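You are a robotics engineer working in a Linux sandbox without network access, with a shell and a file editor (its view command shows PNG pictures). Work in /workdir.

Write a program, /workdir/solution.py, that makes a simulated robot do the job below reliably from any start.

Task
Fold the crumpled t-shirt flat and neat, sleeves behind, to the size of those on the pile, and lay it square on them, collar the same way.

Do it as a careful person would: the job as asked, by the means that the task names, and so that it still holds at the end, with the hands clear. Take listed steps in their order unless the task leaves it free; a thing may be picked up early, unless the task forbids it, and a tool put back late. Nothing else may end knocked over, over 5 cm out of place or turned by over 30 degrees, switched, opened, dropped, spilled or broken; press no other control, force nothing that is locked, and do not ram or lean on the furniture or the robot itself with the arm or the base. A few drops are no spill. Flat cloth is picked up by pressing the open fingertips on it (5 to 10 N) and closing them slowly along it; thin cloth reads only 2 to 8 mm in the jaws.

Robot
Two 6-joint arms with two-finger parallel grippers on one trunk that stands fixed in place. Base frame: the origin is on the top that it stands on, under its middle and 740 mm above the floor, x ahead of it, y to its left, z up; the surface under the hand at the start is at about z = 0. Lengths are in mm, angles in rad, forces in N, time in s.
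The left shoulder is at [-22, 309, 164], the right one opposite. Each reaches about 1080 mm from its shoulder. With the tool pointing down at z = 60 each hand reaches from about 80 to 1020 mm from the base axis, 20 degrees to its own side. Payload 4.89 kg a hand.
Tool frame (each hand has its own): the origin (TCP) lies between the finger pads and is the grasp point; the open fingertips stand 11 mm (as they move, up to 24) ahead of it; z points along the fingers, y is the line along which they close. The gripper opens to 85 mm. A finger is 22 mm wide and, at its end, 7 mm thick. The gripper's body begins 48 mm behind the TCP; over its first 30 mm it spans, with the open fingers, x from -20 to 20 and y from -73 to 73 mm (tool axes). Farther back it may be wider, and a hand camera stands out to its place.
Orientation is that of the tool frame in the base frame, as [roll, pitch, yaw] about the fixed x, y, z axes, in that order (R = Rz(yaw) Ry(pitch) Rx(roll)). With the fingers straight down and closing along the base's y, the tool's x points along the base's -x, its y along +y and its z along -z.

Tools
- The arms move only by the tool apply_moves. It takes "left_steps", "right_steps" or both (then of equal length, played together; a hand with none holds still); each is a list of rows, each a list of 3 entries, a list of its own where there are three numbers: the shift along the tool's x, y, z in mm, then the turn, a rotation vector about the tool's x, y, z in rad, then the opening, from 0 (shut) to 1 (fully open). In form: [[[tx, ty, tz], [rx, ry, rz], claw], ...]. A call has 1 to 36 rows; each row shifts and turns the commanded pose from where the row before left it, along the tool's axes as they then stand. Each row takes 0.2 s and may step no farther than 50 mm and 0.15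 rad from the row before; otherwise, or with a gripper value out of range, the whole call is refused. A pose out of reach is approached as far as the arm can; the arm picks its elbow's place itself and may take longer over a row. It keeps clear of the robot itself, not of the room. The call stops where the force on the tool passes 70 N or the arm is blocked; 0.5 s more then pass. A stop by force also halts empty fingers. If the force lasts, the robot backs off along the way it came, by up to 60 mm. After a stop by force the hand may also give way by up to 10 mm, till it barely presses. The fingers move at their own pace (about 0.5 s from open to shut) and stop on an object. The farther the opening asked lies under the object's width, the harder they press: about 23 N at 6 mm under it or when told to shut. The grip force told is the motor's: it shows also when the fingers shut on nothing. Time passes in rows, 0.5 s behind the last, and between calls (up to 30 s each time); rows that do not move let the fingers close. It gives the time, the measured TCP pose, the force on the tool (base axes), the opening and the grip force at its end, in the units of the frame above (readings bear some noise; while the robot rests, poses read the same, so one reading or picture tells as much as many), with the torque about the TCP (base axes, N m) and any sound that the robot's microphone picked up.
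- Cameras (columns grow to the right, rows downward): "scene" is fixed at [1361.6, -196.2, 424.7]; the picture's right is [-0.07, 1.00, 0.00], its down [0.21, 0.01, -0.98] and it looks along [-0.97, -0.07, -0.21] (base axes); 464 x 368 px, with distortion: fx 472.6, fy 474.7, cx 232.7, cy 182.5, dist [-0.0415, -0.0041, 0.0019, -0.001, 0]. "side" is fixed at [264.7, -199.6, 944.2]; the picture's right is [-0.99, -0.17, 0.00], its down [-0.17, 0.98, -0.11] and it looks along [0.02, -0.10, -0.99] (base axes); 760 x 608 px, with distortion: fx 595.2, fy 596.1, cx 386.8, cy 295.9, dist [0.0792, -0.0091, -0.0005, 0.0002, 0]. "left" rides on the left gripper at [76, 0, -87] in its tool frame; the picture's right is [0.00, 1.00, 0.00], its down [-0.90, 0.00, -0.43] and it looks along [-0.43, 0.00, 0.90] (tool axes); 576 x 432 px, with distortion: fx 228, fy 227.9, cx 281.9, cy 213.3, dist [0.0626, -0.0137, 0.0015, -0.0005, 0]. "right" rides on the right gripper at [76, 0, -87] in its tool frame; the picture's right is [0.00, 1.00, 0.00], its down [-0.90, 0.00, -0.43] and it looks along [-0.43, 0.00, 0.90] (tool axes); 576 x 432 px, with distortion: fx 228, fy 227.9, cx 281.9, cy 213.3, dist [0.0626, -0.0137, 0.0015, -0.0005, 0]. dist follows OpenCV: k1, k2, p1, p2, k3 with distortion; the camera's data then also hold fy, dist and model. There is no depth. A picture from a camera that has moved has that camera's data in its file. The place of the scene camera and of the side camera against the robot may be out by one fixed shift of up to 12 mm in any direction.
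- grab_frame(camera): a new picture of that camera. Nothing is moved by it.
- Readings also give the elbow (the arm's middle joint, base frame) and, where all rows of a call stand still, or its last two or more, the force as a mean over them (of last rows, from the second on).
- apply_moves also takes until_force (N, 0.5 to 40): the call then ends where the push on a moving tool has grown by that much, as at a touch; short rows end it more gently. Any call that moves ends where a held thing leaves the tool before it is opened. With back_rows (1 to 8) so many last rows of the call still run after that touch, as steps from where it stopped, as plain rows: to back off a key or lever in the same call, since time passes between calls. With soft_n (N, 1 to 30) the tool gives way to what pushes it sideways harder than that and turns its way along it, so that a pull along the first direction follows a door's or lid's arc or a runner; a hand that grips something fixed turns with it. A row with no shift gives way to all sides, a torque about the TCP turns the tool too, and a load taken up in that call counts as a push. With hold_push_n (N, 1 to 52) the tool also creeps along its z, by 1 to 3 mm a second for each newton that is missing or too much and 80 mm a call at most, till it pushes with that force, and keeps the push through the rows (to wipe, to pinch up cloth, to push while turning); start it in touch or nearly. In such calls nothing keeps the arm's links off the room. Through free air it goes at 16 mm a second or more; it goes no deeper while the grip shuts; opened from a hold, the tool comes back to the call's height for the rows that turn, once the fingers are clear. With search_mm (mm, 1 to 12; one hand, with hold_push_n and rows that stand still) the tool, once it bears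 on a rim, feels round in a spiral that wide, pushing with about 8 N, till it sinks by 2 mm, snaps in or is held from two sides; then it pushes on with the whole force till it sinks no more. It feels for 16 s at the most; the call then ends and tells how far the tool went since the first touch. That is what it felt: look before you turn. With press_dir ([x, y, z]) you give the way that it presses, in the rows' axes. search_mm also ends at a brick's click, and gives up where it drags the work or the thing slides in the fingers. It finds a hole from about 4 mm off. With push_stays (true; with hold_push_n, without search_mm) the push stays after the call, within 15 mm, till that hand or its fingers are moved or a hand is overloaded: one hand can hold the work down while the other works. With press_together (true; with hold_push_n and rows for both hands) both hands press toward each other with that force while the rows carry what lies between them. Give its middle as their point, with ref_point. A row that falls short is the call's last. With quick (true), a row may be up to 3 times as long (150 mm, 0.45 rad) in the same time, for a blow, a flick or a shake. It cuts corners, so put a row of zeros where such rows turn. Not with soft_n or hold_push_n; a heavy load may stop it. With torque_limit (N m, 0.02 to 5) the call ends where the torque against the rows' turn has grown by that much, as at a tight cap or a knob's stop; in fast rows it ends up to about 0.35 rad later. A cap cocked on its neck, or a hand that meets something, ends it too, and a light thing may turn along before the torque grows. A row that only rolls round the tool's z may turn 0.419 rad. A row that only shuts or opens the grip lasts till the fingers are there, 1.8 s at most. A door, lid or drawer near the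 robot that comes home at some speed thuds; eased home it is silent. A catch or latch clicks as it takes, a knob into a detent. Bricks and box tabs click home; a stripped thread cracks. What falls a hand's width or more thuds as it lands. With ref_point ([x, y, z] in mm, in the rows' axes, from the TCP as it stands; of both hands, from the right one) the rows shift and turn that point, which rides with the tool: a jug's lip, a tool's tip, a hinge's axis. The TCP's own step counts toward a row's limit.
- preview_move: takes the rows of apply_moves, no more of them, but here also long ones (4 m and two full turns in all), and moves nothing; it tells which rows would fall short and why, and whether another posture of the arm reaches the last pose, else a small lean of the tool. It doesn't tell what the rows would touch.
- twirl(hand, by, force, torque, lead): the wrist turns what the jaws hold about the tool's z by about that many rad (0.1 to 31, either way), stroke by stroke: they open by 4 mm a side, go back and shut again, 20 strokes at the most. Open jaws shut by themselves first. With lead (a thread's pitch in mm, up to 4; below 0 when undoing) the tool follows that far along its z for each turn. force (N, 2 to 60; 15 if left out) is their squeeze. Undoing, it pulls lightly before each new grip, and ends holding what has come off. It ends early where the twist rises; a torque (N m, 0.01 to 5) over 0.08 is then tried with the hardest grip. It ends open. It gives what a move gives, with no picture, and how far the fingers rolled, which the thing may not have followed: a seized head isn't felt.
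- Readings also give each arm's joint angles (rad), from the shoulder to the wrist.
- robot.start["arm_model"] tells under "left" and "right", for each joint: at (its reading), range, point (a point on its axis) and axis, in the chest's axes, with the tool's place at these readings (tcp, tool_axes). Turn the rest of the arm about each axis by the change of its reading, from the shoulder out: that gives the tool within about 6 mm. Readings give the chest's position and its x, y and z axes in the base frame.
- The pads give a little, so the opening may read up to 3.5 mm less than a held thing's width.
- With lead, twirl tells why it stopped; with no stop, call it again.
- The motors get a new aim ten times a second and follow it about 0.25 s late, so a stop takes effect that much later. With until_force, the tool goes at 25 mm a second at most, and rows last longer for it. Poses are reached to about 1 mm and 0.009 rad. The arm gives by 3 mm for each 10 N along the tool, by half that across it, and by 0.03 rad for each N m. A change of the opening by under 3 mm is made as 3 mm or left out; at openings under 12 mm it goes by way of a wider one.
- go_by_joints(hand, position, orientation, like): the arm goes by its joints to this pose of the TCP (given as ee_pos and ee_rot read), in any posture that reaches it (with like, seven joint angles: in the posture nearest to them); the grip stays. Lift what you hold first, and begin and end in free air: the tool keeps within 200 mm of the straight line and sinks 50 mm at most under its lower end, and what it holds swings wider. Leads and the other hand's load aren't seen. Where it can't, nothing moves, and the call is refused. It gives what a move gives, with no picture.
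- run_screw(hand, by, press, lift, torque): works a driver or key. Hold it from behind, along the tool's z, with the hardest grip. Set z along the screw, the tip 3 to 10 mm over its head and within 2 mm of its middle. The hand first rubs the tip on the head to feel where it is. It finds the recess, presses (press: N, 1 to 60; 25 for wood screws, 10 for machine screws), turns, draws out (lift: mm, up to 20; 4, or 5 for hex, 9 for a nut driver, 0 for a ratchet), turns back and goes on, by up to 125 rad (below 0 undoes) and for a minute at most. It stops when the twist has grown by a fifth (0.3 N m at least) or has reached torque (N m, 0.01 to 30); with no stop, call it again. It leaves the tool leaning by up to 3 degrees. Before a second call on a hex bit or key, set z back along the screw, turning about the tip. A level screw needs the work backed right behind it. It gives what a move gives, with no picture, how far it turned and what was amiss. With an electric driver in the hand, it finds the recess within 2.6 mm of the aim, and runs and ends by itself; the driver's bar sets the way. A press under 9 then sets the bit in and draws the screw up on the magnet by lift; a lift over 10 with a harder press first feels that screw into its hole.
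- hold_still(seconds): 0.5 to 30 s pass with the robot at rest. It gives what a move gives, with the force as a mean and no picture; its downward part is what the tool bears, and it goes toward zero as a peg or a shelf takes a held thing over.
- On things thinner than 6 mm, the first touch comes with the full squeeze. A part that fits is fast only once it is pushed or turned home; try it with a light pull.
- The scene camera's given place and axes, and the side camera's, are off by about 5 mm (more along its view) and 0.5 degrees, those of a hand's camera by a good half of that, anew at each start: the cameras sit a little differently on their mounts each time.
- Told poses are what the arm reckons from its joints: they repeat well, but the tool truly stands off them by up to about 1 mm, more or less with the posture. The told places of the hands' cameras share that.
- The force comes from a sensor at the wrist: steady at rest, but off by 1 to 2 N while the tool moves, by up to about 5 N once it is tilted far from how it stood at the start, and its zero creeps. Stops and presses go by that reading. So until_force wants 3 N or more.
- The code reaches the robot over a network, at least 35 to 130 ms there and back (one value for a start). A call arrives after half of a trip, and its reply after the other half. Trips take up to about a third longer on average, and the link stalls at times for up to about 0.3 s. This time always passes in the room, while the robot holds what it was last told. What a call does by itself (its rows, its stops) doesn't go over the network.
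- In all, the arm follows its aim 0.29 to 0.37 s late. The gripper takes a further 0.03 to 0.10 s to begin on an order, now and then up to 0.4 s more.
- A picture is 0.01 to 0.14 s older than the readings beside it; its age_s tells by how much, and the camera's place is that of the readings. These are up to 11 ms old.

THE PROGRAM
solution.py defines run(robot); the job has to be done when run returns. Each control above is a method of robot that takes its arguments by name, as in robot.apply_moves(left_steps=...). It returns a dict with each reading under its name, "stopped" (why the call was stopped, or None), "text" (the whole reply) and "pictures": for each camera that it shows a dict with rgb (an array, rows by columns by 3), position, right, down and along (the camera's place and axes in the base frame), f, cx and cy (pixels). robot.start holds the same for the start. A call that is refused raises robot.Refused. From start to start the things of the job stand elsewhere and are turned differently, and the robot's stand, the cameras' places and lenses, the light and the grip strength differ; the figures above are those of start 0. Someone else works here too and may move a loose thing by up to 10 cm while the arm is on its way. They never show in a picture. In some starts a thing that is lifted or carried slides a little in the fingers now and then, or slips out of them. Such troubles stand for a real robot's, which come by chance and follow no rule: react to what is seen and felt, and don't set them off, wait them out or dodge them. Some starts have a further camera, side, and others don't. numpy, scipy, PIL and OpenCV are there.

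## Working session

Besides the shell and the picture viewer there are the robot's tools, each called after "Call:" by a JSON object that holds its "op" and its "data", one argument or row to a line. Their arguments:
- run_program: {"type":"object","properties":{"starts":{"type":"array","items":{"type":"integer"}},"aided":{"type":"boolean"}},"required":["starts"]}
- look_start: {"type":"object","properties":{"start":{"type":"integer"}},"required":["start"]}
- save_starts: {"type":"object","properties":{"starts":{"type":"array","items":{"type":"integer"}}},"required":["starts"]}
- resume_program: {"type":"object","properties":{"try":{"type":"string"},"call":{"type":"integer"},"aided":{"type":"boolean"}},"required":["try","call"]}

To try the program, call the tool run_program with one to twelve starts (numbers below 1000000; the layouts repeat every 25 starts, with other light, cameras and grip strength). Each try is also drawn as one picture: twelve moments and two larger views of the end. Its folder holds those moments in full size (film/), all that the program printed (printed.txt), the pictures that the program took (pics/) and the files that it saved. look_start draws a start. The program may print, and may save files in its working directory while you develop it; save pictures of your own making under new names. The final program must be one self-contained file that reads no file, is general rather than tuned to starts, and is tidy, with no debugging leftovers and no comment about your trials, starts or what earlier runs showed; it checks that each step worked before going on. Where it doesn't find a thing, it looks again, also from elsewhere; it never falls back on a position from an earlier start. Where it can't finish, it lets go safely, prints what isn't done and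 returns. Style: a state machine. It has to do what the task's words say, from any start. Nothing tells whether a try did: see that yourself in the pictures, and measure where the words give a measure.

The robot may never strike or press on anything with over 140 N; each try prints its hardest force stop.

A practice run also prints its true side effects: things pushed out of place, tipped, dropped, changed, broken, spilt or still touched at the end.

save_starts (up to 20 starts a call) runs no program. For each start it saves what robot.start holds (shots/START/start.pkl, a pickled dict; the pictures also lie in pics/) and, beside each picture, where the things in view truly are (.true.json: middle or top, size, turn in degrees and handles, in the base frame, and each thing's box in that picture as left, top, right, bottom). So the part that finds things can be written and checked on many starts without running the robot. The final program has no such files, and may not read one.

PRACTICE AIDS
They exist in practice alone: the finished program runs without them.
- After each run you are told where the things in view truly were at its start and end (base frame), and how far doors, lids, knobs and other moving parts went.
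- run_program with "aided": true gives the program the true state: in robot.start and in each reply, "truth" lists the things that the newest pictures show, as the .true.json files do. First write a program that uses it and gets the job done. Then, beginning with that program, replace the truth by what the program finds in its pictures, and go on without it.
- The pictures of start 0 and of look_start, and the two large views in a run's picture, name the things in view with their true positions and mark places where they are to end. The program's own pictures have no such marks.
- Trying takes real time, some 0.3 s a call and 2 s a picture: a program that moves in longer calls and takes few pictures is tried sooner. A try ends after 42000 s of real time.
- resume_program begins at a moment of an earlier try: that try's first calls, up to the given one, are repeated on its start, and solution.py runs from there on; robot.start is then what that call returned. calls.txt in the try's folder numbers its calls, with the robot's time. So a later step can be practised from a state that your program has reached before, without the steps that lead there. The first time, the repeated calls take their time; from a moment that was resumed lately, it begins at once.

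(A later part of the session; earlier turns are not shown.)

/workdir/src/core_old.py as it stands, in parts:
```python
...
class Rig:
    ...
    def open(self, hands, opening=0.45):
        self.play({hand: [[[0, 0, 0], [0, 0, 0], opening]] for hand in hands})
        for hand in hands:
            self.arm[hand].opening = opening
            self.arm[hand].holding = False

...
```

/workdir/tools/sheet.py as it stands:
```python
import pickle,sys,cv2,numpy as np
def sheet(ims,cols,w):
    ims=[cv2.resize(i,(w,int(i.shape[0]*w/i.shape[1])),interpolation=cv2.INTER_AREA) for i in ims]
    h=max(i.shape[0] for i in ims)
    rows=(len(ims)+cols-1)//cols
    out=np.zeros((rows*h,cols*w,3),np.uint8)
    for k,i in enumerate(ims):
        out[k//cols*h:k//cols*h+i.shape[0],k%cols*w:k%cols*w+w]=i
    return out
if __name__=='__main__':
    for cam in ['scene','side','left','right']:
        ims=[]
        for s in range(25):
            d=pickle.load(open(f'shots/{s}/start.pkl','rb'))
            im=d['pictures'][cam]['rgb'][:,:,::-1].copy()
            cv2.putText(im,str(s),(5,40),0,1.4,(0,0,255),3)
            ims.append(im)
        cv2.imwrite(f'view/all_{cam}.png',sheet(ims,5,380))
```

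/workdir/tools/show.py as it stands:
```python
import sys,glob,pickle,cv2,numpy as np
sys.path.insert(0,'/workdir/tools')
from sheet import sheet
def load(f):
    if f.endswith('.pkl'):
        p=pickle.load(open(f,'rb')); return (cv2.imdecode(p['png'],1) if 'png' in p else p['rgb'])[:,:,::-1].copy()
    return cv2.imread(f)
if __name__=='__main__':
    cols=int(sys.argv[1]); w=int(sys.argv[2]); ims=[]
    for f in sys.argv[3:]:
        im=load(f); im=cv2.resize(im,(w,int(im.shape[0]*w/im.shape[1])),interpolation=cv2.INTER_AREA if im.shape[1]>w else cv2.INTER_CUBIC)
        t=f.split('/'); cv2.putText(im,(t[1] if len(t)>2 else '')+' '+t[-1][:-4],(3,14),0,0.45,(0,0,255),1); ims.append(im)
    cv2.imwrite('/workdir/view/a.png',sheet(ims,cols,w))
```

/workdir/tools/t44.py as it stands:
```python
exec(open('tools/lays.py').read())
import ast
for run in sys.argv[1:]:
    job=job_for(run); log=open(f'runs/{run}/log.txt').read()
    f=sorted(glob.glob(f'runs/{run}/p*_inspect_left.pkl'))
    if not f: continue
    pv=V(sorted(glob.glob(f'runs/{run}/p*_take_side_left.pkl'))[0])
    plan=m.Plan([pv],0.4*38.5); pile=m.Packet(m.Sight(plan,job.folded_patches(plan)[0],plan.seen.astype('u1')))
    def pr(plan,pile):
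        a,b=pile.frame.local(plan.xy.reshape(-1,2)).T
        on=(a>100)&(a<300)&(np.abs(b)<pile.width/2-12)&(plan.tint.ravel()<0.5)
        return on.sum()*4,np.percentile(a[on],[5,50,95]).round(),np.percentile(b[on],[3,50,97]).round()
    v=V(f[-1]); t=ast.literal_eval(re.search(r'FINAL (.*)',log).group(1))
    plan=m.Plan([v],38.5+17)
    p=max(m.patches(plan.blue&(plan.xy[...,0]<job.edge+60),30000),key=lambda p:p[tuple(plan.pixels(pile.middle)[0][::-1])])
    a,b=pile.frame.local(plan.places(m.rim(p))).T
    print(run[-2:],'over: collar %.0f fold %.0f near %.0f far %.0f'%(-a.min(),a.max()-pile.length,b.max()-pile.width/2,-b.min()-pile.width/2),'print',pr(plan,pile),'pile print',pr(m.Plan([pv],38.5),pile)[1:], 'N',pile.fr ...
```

```bash
cd /workdir; cat tools/mock4.py; cat tools/lib.py; grep -v '^#\|halves\|pile' runs/023_start80/log.txt | head -60
```

```text
"""Stand-in for the robot: kinematics, clearances and the small cloth model, with pictures."""
import sys; sys.path.insert(0,'/workdir/tools/cl'); sys.path.insert(0,'/workdir/tools')
from cloth import Cloth,sheet,cross
import pickle,json,os,numpy as np,importlib.util,cv2,math,time
from kin import Kin
from scipy.spatial.transform import Rotation as Rot
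def nrm(v): return v/np.linalg.norm(v)
def heap(n,centre,kw):
    f=f'/tmp/heap{n}.pkl'
    if os.path.exists(f): return pickle.load(open(f,'rb'))
    rng=np.random.default_rng(n); c=Cloth(**kw); c.edge=5000
    a=rng.uniform(-.4,.4)+math.pi/2; c.place(np.array(centre)-330*np.array([math.cos(a),math.sin(a)]),a,True)
    C=np.array(centre)
    for u,v in((150,600),(-150,100),(-190,520),(250,200)):
        p=c.at(u,v); c.pinch('L',p,0.,36,1); c.wait(0.3); q=C+(p[:2]-C)*0.3
        c.move({'L':(*q,25)},500); c.release(); c.wait(0.1)
    c.wait(0.3); c.x[:,:2]+=C-c.x[:,:2].mean(0); c.edge=550.; pickle.dump(c,open(f,'wb')); return c
class Mock:
    class Refused(Exception): pass
    def __init__(s,n,m):
        d=pickle.load(open(f'/workdir/shots/{n%40}/start.pkl','rb')); s.start=d; s.m=m; s.n=0; s.k=n%4
        d['truth']=json.load(open(f'/workdir/shots/{n%40}/pics/000_side.true.json'))['things']
        s.K={h:Kin(d['arm_model'][h],np.array(d['chest position'])) for h in('left','right')}
        s.q={h:s.K[h].at.copy() for h in s.K}; s.p={h:np.array(d[h+'_ee_pos']) for h in s.K}; s.R={h:Rot.from_euler('xyz',d[h+'_ee_rot']).as_matrix() for h in s.K}
        s.w={h:85. for h in s.K}; s.t=0; s.arms={h:m.Arm(h,d) for h in s.K}
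        t=[t for t in d['truth'] if 'neck' in t][0]
        s.c=heap(n,t['centre'][:2],dict(Lg=(14,11)[n%2],mut=(0.5,0.45)[n%2])); s.pile=np.array([161,244 if n%40%25 in(9,20) else 294.]); s.f={h:np.zeros(3) for h in s.K}
        s.c.boxes=[(165,533,s.pile[1]-141,s.pile[1]+141,38)]; s.uv={}; s.rest=0
    def rep(s,stopped=None):
        r={'stopped':stopped,'text':'','time':round(s.t,1),'pictures':{}}
        for h in s.K:
            r[h+'_ee_pos']=s.p[h].round(1).tolist(); r[h+'_ee_rot']=Rot.from_matrix(s.R[h]).as_euler('xyz').tolist()
            q=s.q[h]; r[h+'_joint angles']=[q[0],q[1],0,*q[2:]]; r[h+'_contact_force']=s.f[h].tolist(); r[h+'_width']=s.w[h]
        return r
    def target(s,h):
        p=s.m.pose_of(s.p[h],s.R[h],s.c.grips[h]['pose'][3]); p[:3]+=24*s.R[h][:,2]; p[2]=max(p[2],2); return p
    def apply_moves(s,**kw):
        k=3 if kw.get('quick') else 1; c=s.c
        ns=[len(kw[h+'_steps']) for h in s.K if h+'_steps' in kw]; assert len(set(ns))==1 and 1<=ns[0]<=36
        s.t+=0.2*ns[0]+0.8+(1 if 'hold_push_n' in kw else 0)
        bad={h:[] for h in s.K}; near=(999,); pole=(999,); back=(999,); stopped=None; touch={}; freed=False; low=(999,)
        for i in range(ns[0]):
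            for h in s.K:
                if h+'_steps' not in kw: continue
                d,rv,o=kw[h+'_steps'][i]
                assert np.linalg.norm(d)<=50*k+1e-6 and np.linalg.norm(rv)<=0.15*k and 0<=o<=1,(d,rv,o)
                s.p[h]=s.p[h]+s.R[h]@d; s.R[h]=s.R[h]@Rot.from_rotvec(rv).as_matrix()
                if o>0:
                    s.w[h]=round(o*85,1)
                    if h in c.grips: c.release(h); freed=True
                elif 'hold_push_n' in kw:
                    s.p[h]=s.p[h]+s.R[h][:,2]*(s.p[h][2]/-s.R[h][2,2]-25); tip=s.p[h]+24*s.R[h][:,2]; p=s.m.pose_of(s.p[h],s.R[h],0.)
                    if s.dev.tag=='draw_out' and s.n==0:
                        s.n=1; c.place((0,0),2.2,True); c.x[:,:2]+=tip[:2]-c.at(222,520+s.k*25)[:2]; c.x[:,0]=np.minimum(c.x[:,0],9999); c.edge=900.; s.late=1
                    try: g=c.pinch(h,tip,p[3],kw[h+'_steps'][0][2]*85); s.w[h]=2.9*len(g); s.uv[h]=np.array(g[0]); print('  pinch',round(s.t),s.dev.tag,h,tip[:2].round(),g)
                    except IndexError: s.w[h]=0.; print('  MISS',s.dev.tag,h,tip.round())
                s.q[h],e=s.K[h].ik(s.p[h],s.R[h],s.q[h])
                W=s.p[h]-242*s.R[h][:,2]; rr=np.linalg.norm((W-s.K[h].pt[0])[:2])
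                if e>2 or rr<np.interp(s.p[h][2],[300,600],[258,170]) or abs(np.sin(s.q[h][4]))<0.25: bad[h].append((s.p[h].round().tolist(),round(e),round(rr),s.q[h].round(2).tolist()))
                if 'until_force' in kw and s.p[h][2]<59: stopped='touch'; s.p[h][2]=49
            if c.grips and any(h+'_steps' in kw for h in c.grips) and 'hold_push_n' not in kw: c.move({h:s.target(h) for h in c.grips},T=0.2)
            if os.environ.get('FILM')==s.dev.tag and c.grips and i%int(os.environ.get('STEP',4))==0: c.snap(*os.environ.get('VIEWS','side,top').split(','),label=f'{i}',size=330,span=700)
            r=s.rep()
            for a in s.arms.values(): a.read(r)
            L={h:a.limbs() for h,a in s.arms.items()}
            cl=round(s.m.clearance(L['left'],L['right']))
            if cl<min(35,near[0]): near=(cl,i,s.p['left'].round().tolist(),s.p['right'].round().tolist(),min((round(s.m.clearance([a],[b])),j,k) for j,a in enumerate(L['left']) for k,b in enumerate(L['right'])),[s.m.pose_of(s.p[h],s.R[h],0)[3:].round(2).tolist() for h in L])
            for h in L:
                pole=min(pole,(round(s.m.clearance(L[h],[(np.array([0,0,0.]),np.array([0,0,60.]),45),(np.array([-60,0,105.]),np.array([45,0,105.]),33),(np.array([0,0,100.]),np.array([-120,0,800.]),18)])),h,s.p[h].round().tolist()))
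                back=min(back,(round(min(min(a[0],b[0])-r for a,b,r in L[h])),h,s.p[h].round().tolist()))
                for j,(a,b,rad) in enumerate(L[h][:9]):
                    e=b-a; t=np.clip((c.x-a)@e/(e@e),0,1); dd=(np.linalg.norm(c.x-a-t[:,None]*e,axis=1)-rad).min()
                    if dd<touch.get((h,j),(0,))[0]: touch[h,j]=(round(dd),i)
                for j,(a,b,rad) in enumerate(L[h][3:10]):
                    for q in(a,b):
                        if q[0]<560: low=min(low,(round(q[2]-rad-(38 if abs(q[0]-349)<200 and abs(q[1]-s.pile[1])<160 else 0)),h,j+3,i))
            if stopped: break
        if s.p['right'][2]>700: c.edge=550.
        if c.grips or freed: c.wait(0.7 if not freed else 1.0)
        s.f={h:np.zeros(3) for h in s.K}
        if len(c.grips)==2:
            A,B=s.p['left'][:2],s.p['right'][:2]; T=max(0,np.linalg.norm(A-B)-np.linalg.norm(s.uv['left']-s.uv['right'])+30)*0.12; u=np.r_[nrm(A-B),0]; s.f={'left':-T*u,'right':T*u}
        for h in s.K:
            if bad[h]: print('  REACH',round(s.t),s.dev.tag,h,len(bad[h]),bad[h][0],bad[h][-1])
        if near[0]<35: print('  ARMS',round(s.t),s.dev.tag,near)
        if back[0]<-238: print('  BACK',round(s.t),s.dev.tag,back)
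        if pole[0]<25: print('  POLE',round(s.t),s.dev.tag,pole)
        if low[0]<12: print('  LOW',round(s.t),s.dev.tag,low)
        if touch: print('  TOUCH',round(s.t),s.dev.tag,touch)
        if freed or(c.grips and ns[0]>8 and 'hold_push_n' not in kw): c.snap('top' if freed else 'front',label=s.dev.tag,centre=(350,-100,200),span=1200,size=330)
        return s.rep(stopped)
    def grab_frame(s,camera):
        p=dict(s.start['pictures'][camera]); c=s.c
        if os.environ.get('CLEAN') and s.dev.tag=='take_hem' and camera=='left':
            k=s.k; s.c=n=Cloth(Lg=(14,11,17,14)[k],mu=(.7,.7,.7,.45)[k],mut=(.5,.5,.5,.45)[k],seed=k); n.boxes,n.film,n.t=c.boxes,c.film,c.t; c=n; c.place((450-660,-170),0.,False)
        if camera in s.K:
            R=s.R[camera]; p['position']=s.p[camera]+R@[76,0,-87]; p['right']=R@[0,1,0]; p['down']=R@[-.903,0,-.43]; p['along']=R@[-.43,0,.903]; p['dist']=np.zeros(5)
            fy=p.get('fy',p['f']); v,u=np.mgrid[:432,:576]; ray=((u-p['cx'])/p['f'])[...,None]*p['right']+((v-p['cy'])/fy)[...,None]*p['down']+p['along']
            def px(P): return np.round((np.asarray(P)[...,::-1]+[1200,400])/2).astype('i4')
            tex=np.full((700,1100,3),(205,198,178),'u1'); tex[475:]=(120,125,128)
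            pl=np.zeros((700,1100),'u1'); cv2.fillPoly(pl,[px(s.pile+s.m.Outline(272,358).corners[:,::-1]+[6,0])],1)
            def hit(z):
                P=p['position']-ray*((p['position'][2]-z)/np.minimum(ray[...,2:],-1e-3)); return ((P[...,1]+1200)/2).astype('f4'),((P[...,0]+400)/2).astype('f4')
            im=cv2.remap(tex,*hit(0),1,borderValue=(120,125,128)); im[cv2.remap(pl,*hit(29),0)>0]=(58,92,145)
            loc=(c.x-p['position'])@np.array([p['right'],p['down'],p['along']]).T; Z=np.maximum(loc[:,2],1)
            P=np.c_[loc[:,0]/Z*p['f']+p['cx'],loc[:,1]/Z*fy+p['cy'],1/Z]; zb=np.zeros((432,576))
            X=c.x[c.T]; n=cross(X[:,1]-X[:,0],X[:,2]-X[:,0]); n/=np.linalg.norm(n,axis=1)[:,None]+1e-9; f=np.einsum('ij,ij->i',n,p['position']-X[:,0])
            lit=0.6+0.45*np.abs(n@[0.3,-0.25,0.92]); tab=(ray[...,2]<0)&(hit(0)[1]<475)
            for t,(a,b,d) in enumerate(P[c.T]):
                if max(a[2],b[2],d[2])>1/30: continue
                lo=np.maximum(np.floor(np.minimum(np.minimum(a,b),d)[:2]).astype(int),0); hi=np.minimum(np.ceil(np.maximum(np.maximum(a,b),d)[:2]).astype(int)+1,[576,432])
                den=(b[0]-a[0])*(d[1]-a[1])-(d[0]-a[0])*(b[1]-a[1])
                if abs(den)<1e-6 or (hi<=lo).any(): continue
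                yy,xx=np.mgrid[lo[1]:hi[1],lo[0]:hi[0]]; w1=((xx-a[0])*(d[1]-a[1])-(d[0]-a[0])*(yy-a[1]))/den; w2=((b[0]-a[0])*(yy-a[1])-(xx-a[0])*(b[1]-a[1]))/den
                z=a[2]+w1*(b[2]-a[2])+w2*(d[2]-a[2]); m=(w1>=0)&(w2>=0)&(w1+w2<=1)&(z>zb[yy,xx])
                if X[t,:,2].max()<-5: m&=~tab[yy,xx]
                U=c.uv[c.T[t]]; uv=U[0]+w1[m][:,None]*(U[1]-U[0])+w2[m][:,None]*(U[2]-U[0]); col=np.tile(np.array((58,92,145.))*lit[t],(len(uv),1))
                if f[t]<0:
                    col[(abs(uv[:,0]+60)<40)&(abs(uv[:,1]-189)<12)]=(200,200,200)
                    col[abs(np.hypot(uv[:,0]/84,(uv[:,1]-5)/90)-1)<0.02]*=0.85
                zb[yy[m],xx[m]]=z[m]; im[yy[m],xx[m]]=np.clip(col,0,255)
            p['rgb']=im
        r=s.rep(); r['pictures']={camera:p}
        t=dict([t for t in s.start['truth'] if 'neck' in t][0]); at=lambda u,v:c.at(u,v).round().tolist()
        t={'centre':t['centre'],'lies_open':0,'own_corners':[at(-236,660),at(236,660),at(365,185),at(-365,185)],'neck':at(0,17),'box':[c.x.min(0).round().tolist(),c.x.max(0).round().tolist()]}; r['truth']=[t]; return r
    def preview_move(s,**kw): return {'text':'every row is in reach'}
    def hold_still(s,seconds): s.t+=seconds; s.c.wait(min(seconds,1)); return s.rep()
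def load(f='/workdir/build.py'):
    spec=importlib.util.spec_from_file_location('solution',f); m=importlib.util.module_from_spec(spec); sys.modules['solution']=m; spec.loader.exec_module(m); return m
if __name__=='__main__':
    m=load(); n=sys.argv[1]; d=f'/tmp/mock{n}'
    if len(sys.argv)>2:
        # resume from the saved beginning of a state
        r,saved=pickle.load(open(f'{d}/{sys.argv[2]}.st','rb')); r.m=m; r.c.film=[]
    else: os.system(f'rm -rf {d}; mkdir -p {d}'); r=Mock(int(n),m); saved=None
    os.chdir(d); r.dev=type('D',(),{'tag':''})
    init=m.DevRobot.__init__
    def new(self,robot): init(self,robot); robot.dev=self
    m.DevRobot.__init__=new
    def run(job,state=None):
        if saved:
            rob=job.rig.robot; job.__dict__.update(saved); job.rig.robot=rob; state=getattr(job,sys.argv[2]); rob.last.update(r.rep())
        state=state or job.find_pile
        while state:
            rob,dev=job.rig.robot,r.dev; job.rig.robot=r.m=r.dev=None
            pickle.dump((r,{k:v for k,v in job.__dict__.items() if not callable(v) and not k.isupper()}),open(f'{state.tag}.st','wb')); job.rig.robot,r.m,r.dev=rob,m,dev
            t=time.process_time()
            try: state=state()
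            except m.Stopped: state=job.recover
            if os.environ.get('LAY1') and getattr(state,'tag',None)=='survey' and r.n==0:
                r.n=1; k=r.k; c=Cloth(Lg=(14,11,17,14)[k],mu=(.7,.7,.7,.45)[k],mut=(.5,.5,.5,.45)[k],seed=k); c.boxes,c.film,c.t=r.c.boxes,r.c.film,r.c.t; r.c=c
                P=np.array([-270,135.]); d=nrm(np.array([236,(515,560,530,575)[k]])-P); a=(c.uv-P)@d; b=(c.uv-P)@[d[1],-d[0]]
                y0=min(60,job.beside_pile(60)); c.x=np.c_[150+np.abs(b)*0.97,y0-40-a*0.97,2+np.clip(b/12+0.5,0,1)*6]; c.v[:]=0; c.wait(0.6)
                job.held=np.array([(158,y0),(158,y0-650.)])
            print('>',round(r.t),getattr(state,'tag',None),flush=True)
    m.Job.run=run
    t=time.time(); m.run(r); print('start',n,'sim time',round(r.t),'real',round(time.time()-t))
    r.c.snap('top','under','side','front',size=330,span=480); sheet(r.c.film,6,f'{d}/film.png')
import sys,pickle,glob,cv2,re,types,time,numpy as np
sys.path.insert(0,'/workdir/tools')
from sheet import sheet
def module(parts=('core','see','job')):
    m=types.ModuleType('m'); exec(compile(''.join(open(f'/workdir/src/{p}.py').read() for p in parts),'/tmp/m.py','exec'),m.__dict__)
    open('/tmp/m.py','w').write(''.join(open(f'/workdir/src/{p}.py').read() for p in parts)); return m
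def loadp(f):
    p=pickle.load(open(f,'rb'))
    if 'png' in p: p['rgb']=cv2.imdecode(p['png'],1)
    return p
def loadview(f,mod):
    p=loadp(f); st=p['state']
    arms={h:mod.Arm(h,st) for h in mod.HANDS}
    v=mod.View(p,p['camera'],arms); v.state=st; v.arms=arms
    return v
def top(plan,marks=(),scale=1.0,label='',box=(0,620,-900,250),gain=1.0,im=None):
    im=np.clip(plan.colour*[215,208,190]*gain,0,255).astype('u1') if im is None else im
    i0,i1=[int((x-plan.LOW[0])/2) for x in box[:2]]; j0,j1=[int((y-plan.LOW[1])/2) for y in box[2:]]
    im=im[i0:i1,j0:j1][::-1,::-1,::-1].copy()
    im=cv2.resize(im,None,fx=scale,fy=scale,interpolation=cv2.INTER_AREA if scale<1 else cv2.INTER_CUBIC)
    def px(p): return (int(((box[3]-p[1])/2-0.5)*scale),int(((box[1]-p[0])/2-0.5)*scale))
    for x in range(-300,1000,100):
        for y in range(-1100,800,100): cv2.circle(im,px((x,y)),1,(0,0,255),-1)
        cv2.putText(im,str(x),(2,px((x,0))[1]+3),0,0.33,(0,200,255),1)
    for y in range(-1100,800,100): cv2.putText(im,str(y),(px((0,y))[0]-12,im.shape[0]-3),0,0.33,(0,200,255),1)
    for m in marks:
        if isinstance(m[0],str):
            c=m[2] if len(m)>2 else (0,255,255)
            cv2.circle(im,px(m[1]),3,c,1); cv2.putText(im,m[0],(px(m[1])[0]+4,px(m[1])[1]-3),0,0.4,c,1)
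        else:
            cv2.polylines(im,[np.array([px(q) for q in m[0]])],True,m[1],1)
    cv2.putText(im,label,(30,14),0,0.5,(255,0,255),1)
    return im
def truthmarks(st):
    t=[t for t in (st.get('truth') or []) if 'neck' in t]
    if not t: return []
    return [(n,c) for n,c in zip(['HR','HL','SL','SR','N'],t[0]['own_corners']+[t[0]['neck']])]
def laymarks(m,lay):
    O=m.FLAT.corners; O=np.concatenate([np.linspace(a,b,20) for a,b in zip(O,np.roll(O,-1,0))])
    return [([lay.place(p) for p in O],(0,255,0))]
Tue Dec 29 22:51:47 2026
layout 5
-- survey at call 7
   1 t=12.3 survey>draw_out
-- draw_out at call 10
-- lay_rope at call 13
-- take_tail at call 15
   2 t=42.9 take_tail>spread
-- spread at call 18
-- survey at call 26
   3 t=60.9 survey>take_shoulders mis 0.26 right 1.0
-- take_shoulders at call 29
-- show_hem at call 31
     text: the right upper arm leant on something, up to 6 N
-- take_hem at call 41
   4 t=103.3 take_hem>lay_by_hem w 482 st 486 at [ 409. -230.] -1.5
-- lay_by_hem at call 48
-- take_waist at call 56
   5 t=134.6 take_waist>fold_across w 462 st 426 at [ 134. -118.] -178.8 sides [ 240. -226.] depths [27. 26.]
-- fold_across at call 65
-- take_side at call 72
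   fold [ 165. -252.] -1.2
   6 t=161.9 take_side>turn_about w 475 st 478 l 356 sk 0.021 as -4 mis 4.1
-- turn_about at call 79
-- stack at call 83
HELD 0 {'name': 'blue work t-shirt', 'centre': [361.0, 303.0, 51.0], 'corners': [[523.0, 181.0, 65.0], [520.0, 438.0, 71.0], [192.0, 430.0, 54.0], [192.0, 171.0, 73.0]], 'top_z': 81.0, 'own_corners': [[199.0, 251.0, 41.0], [230.0, 309.0, 44.0], [330.0, 238.0, 40.0], [297.0, 368.0, 49.0]], 'lies_open': 0.27, 'neck': [184.0, 294.0, 43.0]}
-- inspect at call 97
FINAL {'name': 'blue work t-shirt', 'centre': [361.0, 303.0, 50.0], 'corners': [[516.0, 177.0, 69.0], [520.0, 439.0, 69.0], [192.0, 431.0, 55.0], [200.0, 157.0, 51.0]], 'top_z': 80.0, 'own_corners': [[199.0, 251.0, 41.0], [230.0, 310.0, 43.0], [330.0, 239.0, 40.0], [297.0, 369.0, 49.0]], 'lies_open': 0.28, 'neck': [183.0, 295.0, 41.0]}
Wed Dec 30 01:10:02 2026
```

```bash
cd /workdir; python tools/t44.py 023_start78 023_start80 023_start81 023_start83 023_start84 023_start86 023_start87; ls shots/7/pics shots/32/pics; python - <<'E'
import json
for n in (7,32,0):
    t=json.load(open(f'/workdir/shots/{n}/pics/000_side.true.json'))['things'] if __import__('os').path.exists(f'/workdir/shots/{n}/pics/000_side.true.json') else json.load(open(f'/workdir/shots/{n}/pics/000_scene.true.json'))['things']
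    print(n)
    for x in t: print('  ',{k:v for k,v in x.items() if k not in('box',)})
E
python tools/show.py 2 700 shots/7/pics/000_scene.png shots/7/pics/000_side.png shots/0/pics/000_scene.png shots/0/pics/000_side.png
```

```text
78 over: collar 4 fold -4 near -7 far -9 print (np.int64(2308), array([141., 153., 179.]), array([-123.,  -82.,  -41.])) pile print (array([163., 175., 201.]), array([-102.,  -60.,  -24.])) N [[  2. -14.]]
80 over: collar -4 fold 3 near -6 far 5 print (np.int64(2040), array([166., 176., 202.]), array([-106.,  -64.,  -22.])) pile print (array([166., 176., 202.]), array([-103.,  -60.,  -24.])) N [[20.  3.]]
81 over: collar -7 fold 17 near -4 far -7 print (np.int64(2140), array([164., 177., 203.]), array([-109.,  -67.,  -26.])) pile print (array([164., 177., 201.]), array([-103.,  -61.,  -26.])) N [[ 18. -13.]]
83 over: collar 2 fold 14 near -1 far -5 print (np.int64(2240), array([154., 166., 192.]), array([-123.,  -80.,  -40.])) pile print (array([165., 176., 202.]), array([-105.,  -62.,  -24.])) N [[ 15. -22.]]
84 over: collar 2 fold 5 near -5 far -4 print (np.int64(2316), array([166., 178., 204.]), array([-98., -54., -14.])) pile print (array([166., 178., 203.]), array([-104.,  -61.,  -25.])) N [[ 11. -11.]]
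86 over: collar 9 fold 6 near -5 far -3 print (np.int64(2300), array([154., 165., 193.]), array([-115.,  -73.,  -31.])) pile print (array([165., 177., 203.]), array([-104.,  -61.,  -25.])) N [[ 2. -9.]]
87 over: collar -11 fold 35 near 1 far -8 print (np.int64(2368), array([168., 183., 207.]), array([-109.,  -67.,  -25.])) pile print (array([164., 175., 200.]), array([-103.,  -61.,  -25.])) N [[ 19. -15.]]
shots/32/pics:
000_left.json
000_left.png
000_left.true.json
000_right.json
000_right.png
000_right.true.json
000_scene.json
000_scene.png
000_scene.true.json
000_side.json
000_side.png
000_side.true.json

shots/7/pics:
000_left.json
000_left.png
000_left.true.json
000_right.json
000_right.png
000_right.true.json
000_scene.json
000_scene.png
000_scene.true.json
000_side.json
000_side.png
000_side.true.json
7
   {'name': 'blue work t-shirt', 'centre': [241.0, -172.0, 16.0], 'corners': [[48.0, -204.0, 13.0], [264.0, -410.0, 23.0], [368.0, -17.0, 40.0], [123.0, 15.0, 30.0]], 'top_z': 62.0, 'own_corners': [[197.0, -195.0, 36.0], [302.0, -258.0, 38.0], [301.0, -163.0, 35.0], [161.0, -160.0, 43.0]], 'lies_open': 0.29, 'neck': [316.0, -61.0, 35.0]}
   {'name': 'white basket', 'centre': [590.0, 310.0, 30.0], 'size': [300.0, 230.0, 60.0], 'yaw': -90.0, 'tilt': 0, 'foot_top_z': [0.0, 60.0]}
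32
   {'name': 'blue work t-shirt', 'centre': [241.0, -172.0, 16.0], 'corners': [[48.0, -204.0, 13.0], [264.0, -410.0, 23.0], [368.0, -17.0, 40.0], [123.0, 15.0, 30.0]], 'top_z': 62.0, 'own_corners': [[197.0, -195.0, 36.0], [302.0, -258.0, 38.0], [301.0, -163.0, 35.0], [161.0, -160.0, 43.0]], 'lies_open': 0.29, 'neck': [316.0, -61.0, 35.0]}
   {'name': 'folded blue t-shirt', 'centre': [154.0, -694.0, 29.0], 'size': [286.0, 372.0, 20.0], 'yaw': -89.0, 'tilt': 0, 'foot_top_z': [20.0, 39.0]}
   {'name': 'folded blue t-shirt', 'centre': [171.0, -689.0, 9.0], 'size': [286.0, 372.0, 20.0], 'yaw': -91.0, 'tilt': 0, 'foot_top_z': [-4.0, 22.0]}
0
   {'name': 'blue work t-shirt', 'centre': [309.0, -197.0, 16.0], 'corners': [[504.0, -195.0, 24.0], [330.0, 41.0, 23.0], [157.0, -327.0, 41.0], [392.0, -402.0, 30.0]], 'top_z': 62.0, 'own_corners': [[358.0, -182.0, 36.0], [266.0, -102.0, 38.0], [250.0, -196.0, 35.0], [386.0, -224.0, 43.0]], 'lies_open': 0.3, 'neck': [216.0, -293.0, 35.0]}
   {'name': 'folded blue t-shirt', 'centre': [347.0, 294.0, 29.0], 'size': [286.0, 372.0, 20.0], 'yaw': 91.0, 'tilt': 0, 'foot_top_z': [20.0, 39.0]}
```

View /workdir/view/a.png

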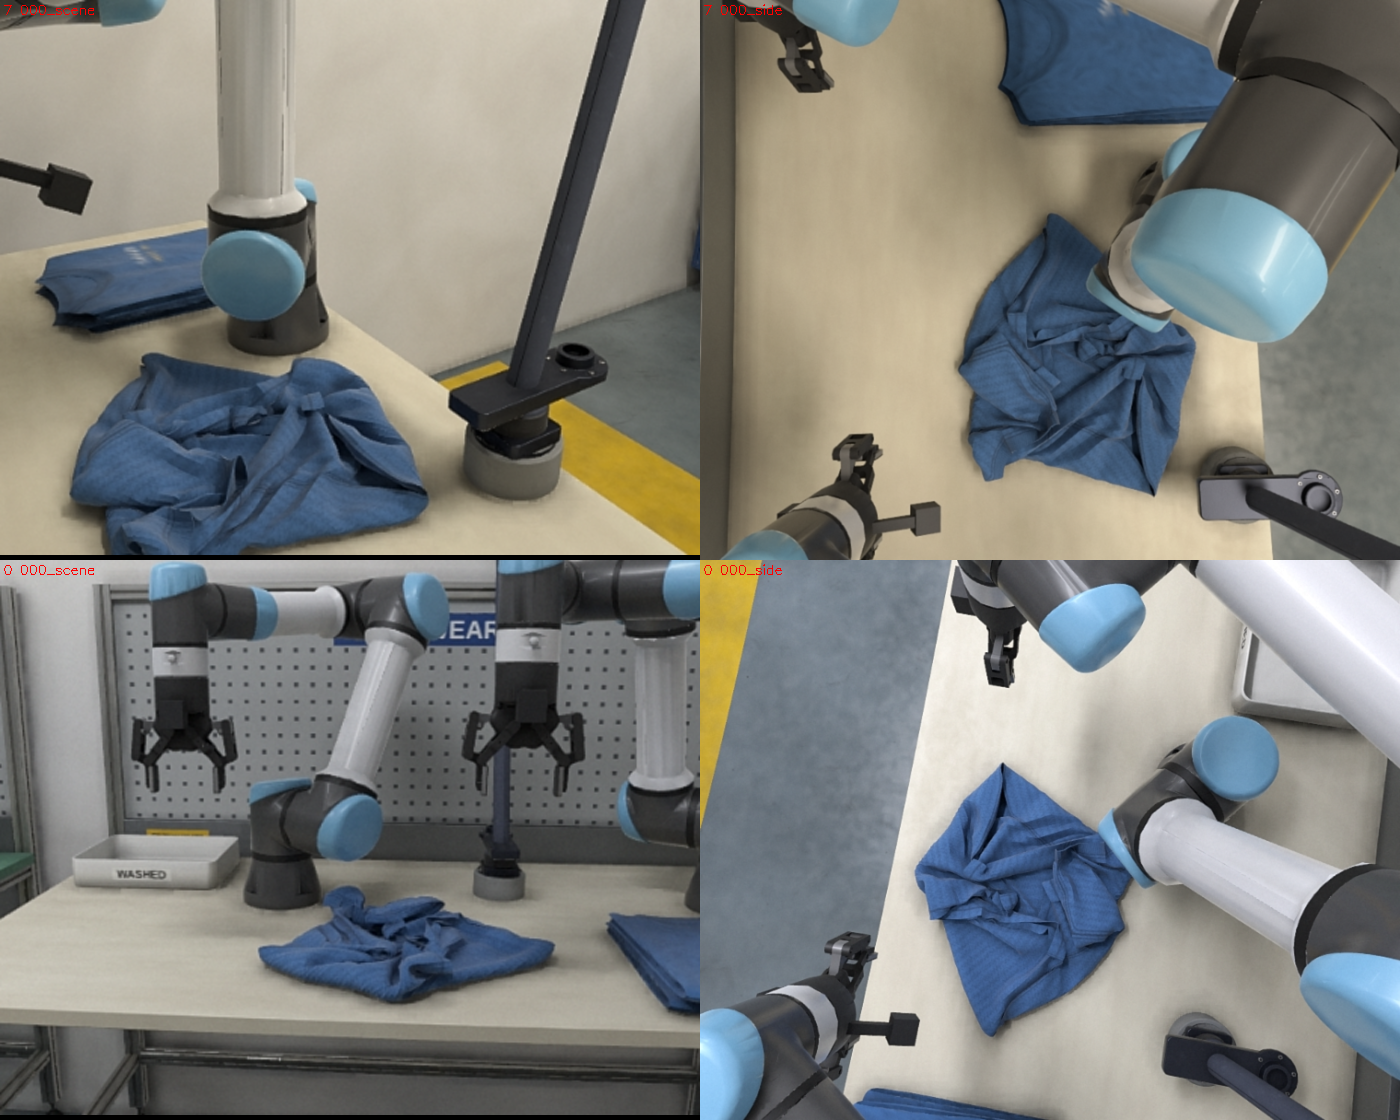

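```bash
cd /workdir; for n in 75 76 77 78 79 81 83 84 85 86 87; do echo "== $n"; grep -v '^--\|halves\|pile\|HELD\|FINAL\|fold \[' runs/023_start$n/log.txt | grep -v '^#' | cut -c1-150 | tail -n +3; grep STOP runs/023_start$n/log.txt | cut -c1-170 | tail -n +2; done
```

```text
== 75
   1 t=13.2 survey>draw_out
   2 t=44.3 take_tail>spread
   3 t=60.8 survey>draw_out mis 0.25 right 1.0
   4 t=91.8 take_tail>spread
   5 t=108.8 survey>take_shoulders mis 0.27 right 1.0
   6 t=148.4 take_hem>lay_by_hem w 474 st 456 at [ 380. -171.] 6.7
   7 t=184.0 take_waist>fold_across w nan st 386 at [ 126. -111.] -178.2 sides [ 236. -240.] depths [21. 22.]
   8 t=201.2 take_side>None w 486 st 500 l 382 sk 0.032 as -7 mis 1.9
END Enough()
Wed Dec 30 01:10:46 2026
== 76
   1 t=13.6 survey>draw_out
   2 t=38.3 take_tail>spread
   3 t=56.4 survey>take_corners mis 0.31 right 1.0
   4 t=127.1 take_waist>fold_across w nan st 390 at [ 141. -133.] -177.4 sides [ 226. -193.] depths [18. 30.]
   5 t=143.9 take_side>survey w 354 st 142 l 350 sk -0.050 as -17 mis 8.6
   6 t=147.5 survey>draw_out mis 0.56 right -0.0
   7 t=173.3 take_tail>spread
   8 t=190.7 survey>draw_out mis 0.40 right -0.0
END Enough()
Wed Dec 30 01:00:20 2026
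== 77
   1 t=13.1 survey>draw_out
   2 t=35.8 take_tail>spread
   3 t=53.0 survey>take_shoulders mis 0.24 right 1.0
   4 t=95.1 take_hem>lay_by_hem w 475 st 472 at [ 428. -214.] -6.7
   5 t=127.4 take_waist>fold_across w nan st 452 at [ 137. -123.] -178.1 sides [ 245. -229.] depths [21. 21.]
   6 t=152.9 take_side>turn_about w 482 st 488 l 380 sk 0.036 as 3 mis 2.2
END Enough()
Wed Dec 30 01:23:05 2026
== 78
   1 t=12.4 survey>draw_out
   2 t=43.6 take_tail>spread
   3 t=60.0 survey>take_corners mis 0.44 right 1.0
   4 t=109.9 take_waist>fold_across w nan st 368 at [ 144. -138.] -178.0 sides [ 236. -196.] depths [17. 22.]
   5 t=140.0 take_side>turn_about w 448 st 412 l 347 sk -0.107 as 10 mis 3.7
Wed Dec 30 01:17:19 2026
== 79
   1 t=13.3 survey>draw_out
   2 t=43.9 take_tail>spread
   3 t=75.7 take_tail>spread
   4 t=91.7 survey>take_corners mis 0.30 right -1.0
   5 t=157.6 take_waist>fold_across w 436 st 438 at [ 140. -132.] -177.7 sides [ 225. -225.] depths [17. 17.]
   6 t=186.1 take_side>turn_about w 458 st 192 l 379 sk 0.011 as -4 mis 1.1
END Enough()
Wed Dec 30 01:12:06 2026
#24 [ 2121] t=54.6 spread n=23  L[485 60 57] w0.0 F[0.7 0.3 0.1] R[486 -601 61] w4.0 F[1.7 -0.2 -0.7] STOP stopped in row 12 (left hand): the held thing left the tool; th
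== 81
   1 t=12.3 survey>draw_out
   2 t=38.0 take_tail>spread
   3 t=55.2 survey>take_corners mis 0.29 right 1.0
   4 t=107.4 take_waist>fold_across w nan st 338 at [177. -86.] 170.8 sides [ 234. -230.] depths [22. 21.]
   5 t=136.8 take_side>turn_about w 472 st 458 l 362 sk 0.025 as -4 mis 3.2
Wed Dec 30 01:15:43 2026
== 83
   1 t=12.2 survey>draw_out
   2 t=36.6 take_tail>spread
   3 t=53.1 survey>take_shoulders mis 0.33 right 1.0
     text: the right upper arm leant on something, up to 10 N
     text: the right upper arm leant on something, up to 10 N
     text: the right upper arm leant on something, up to 48 N
   4 t=85.0 take_hem>lay_by_hem w 476 st 436 at [ 476. -246.] 0.5
   5 t=115.8 take_waist>fold_across w nan st 394 at [ 129. -149.] -175.6 sides [ 264. -214.] depths [21. 21.]
   6 t=143.7 take_side>turn_about w 486 st 494 l 382 sk -0.050 as 12 mis 2.7
Wed Dec 30 01:19:25 2026
== 84
   1 t=12.0 survey>draw_out
   2 t=42.8 take_tail>spread
   3 t=59.1 survey>take_corners mis 0.25 right 1.0
     text: right hand out of reach, approached as far as the arm can: row 24 (row 24: the arm would meet the robot's body; short by 4.0 mm and 0.017 r
   4 t=113.0 take_waist>fold_across w nan st 300 at [ 136. -159.] -179.9 sides [ 239. -219.] depths [17. 25.]
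   5 t=143.5 take_side>turn_about w 472 st 414 l 367 sk -0.057 as -3 mis 1.3
Wed Dec 30 01:19:20 2026
== 85
   1 t=12.3 survey>draw_out
   2 t=40.6 take_tail>spread
   3 t=56.9 survey>draw_out mis 0.23 right 1.0
   4 t=87.5 take_tail>spread
   5 t=103.6 survey>draw_out mis 0.20 right 1.0
   6 t=128.6 take_tail>spread
   7 t=148.1 take_tail>spread
   8 t=164.2 survey>take_corners mis 0.19 right 0.0
END Enough()
Wed Dec 30 01:18:08 2026
#57 [ 6150] t=133.4 spread n=1  L[436 54 568] w0.0 F[0.0 0.2 0.0] R[437 -653 568] w3.6 F[0.2 1.2 -1.6] STOP stopped in row 1 (left hand): the held thing left the tool; th
== 86
   1 t=13.0 survey>draw_out
   2 t=34.2 take_tail>spread
   3 t=50.4 survey>take_corners mis 0.28 right 1.0
   4 t=123.9 take_waist>fold_across w nan st 336 at [ 139. -138.] -176.6 sides [ 244. -195.] depths [14. 30.]
   5 t=146.3 take_side>turn_about w 464 st 476 l 378 sk -0.007 as -1 mis 0.7
Wed Dec 30 01:23:54 2026
== 87
   1 t=12.1 survey>draw_out
   2 t=31.9 take_tail>spread
   3 t=48.4 survey>take_shoulders mis 0.29 right 1.0
     text: the right upper arm leant on something, up to 27 N
   4 t=86.5 take_hem>lay_by_hem w 473 st 470 at [ 426. -291.] 3.2
   5 t=122.1 take_waist>fold_across w nan st 458 at [ 141. -129.] -177.9 sides [ 255. -219.] depths [20. 21.]
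   6 t=150.2 take_side>turn_about w 474 st 478 l 378 sk 0.050 as -2 mis 2.4
Wed Dec 30 01:21:28 2026
```

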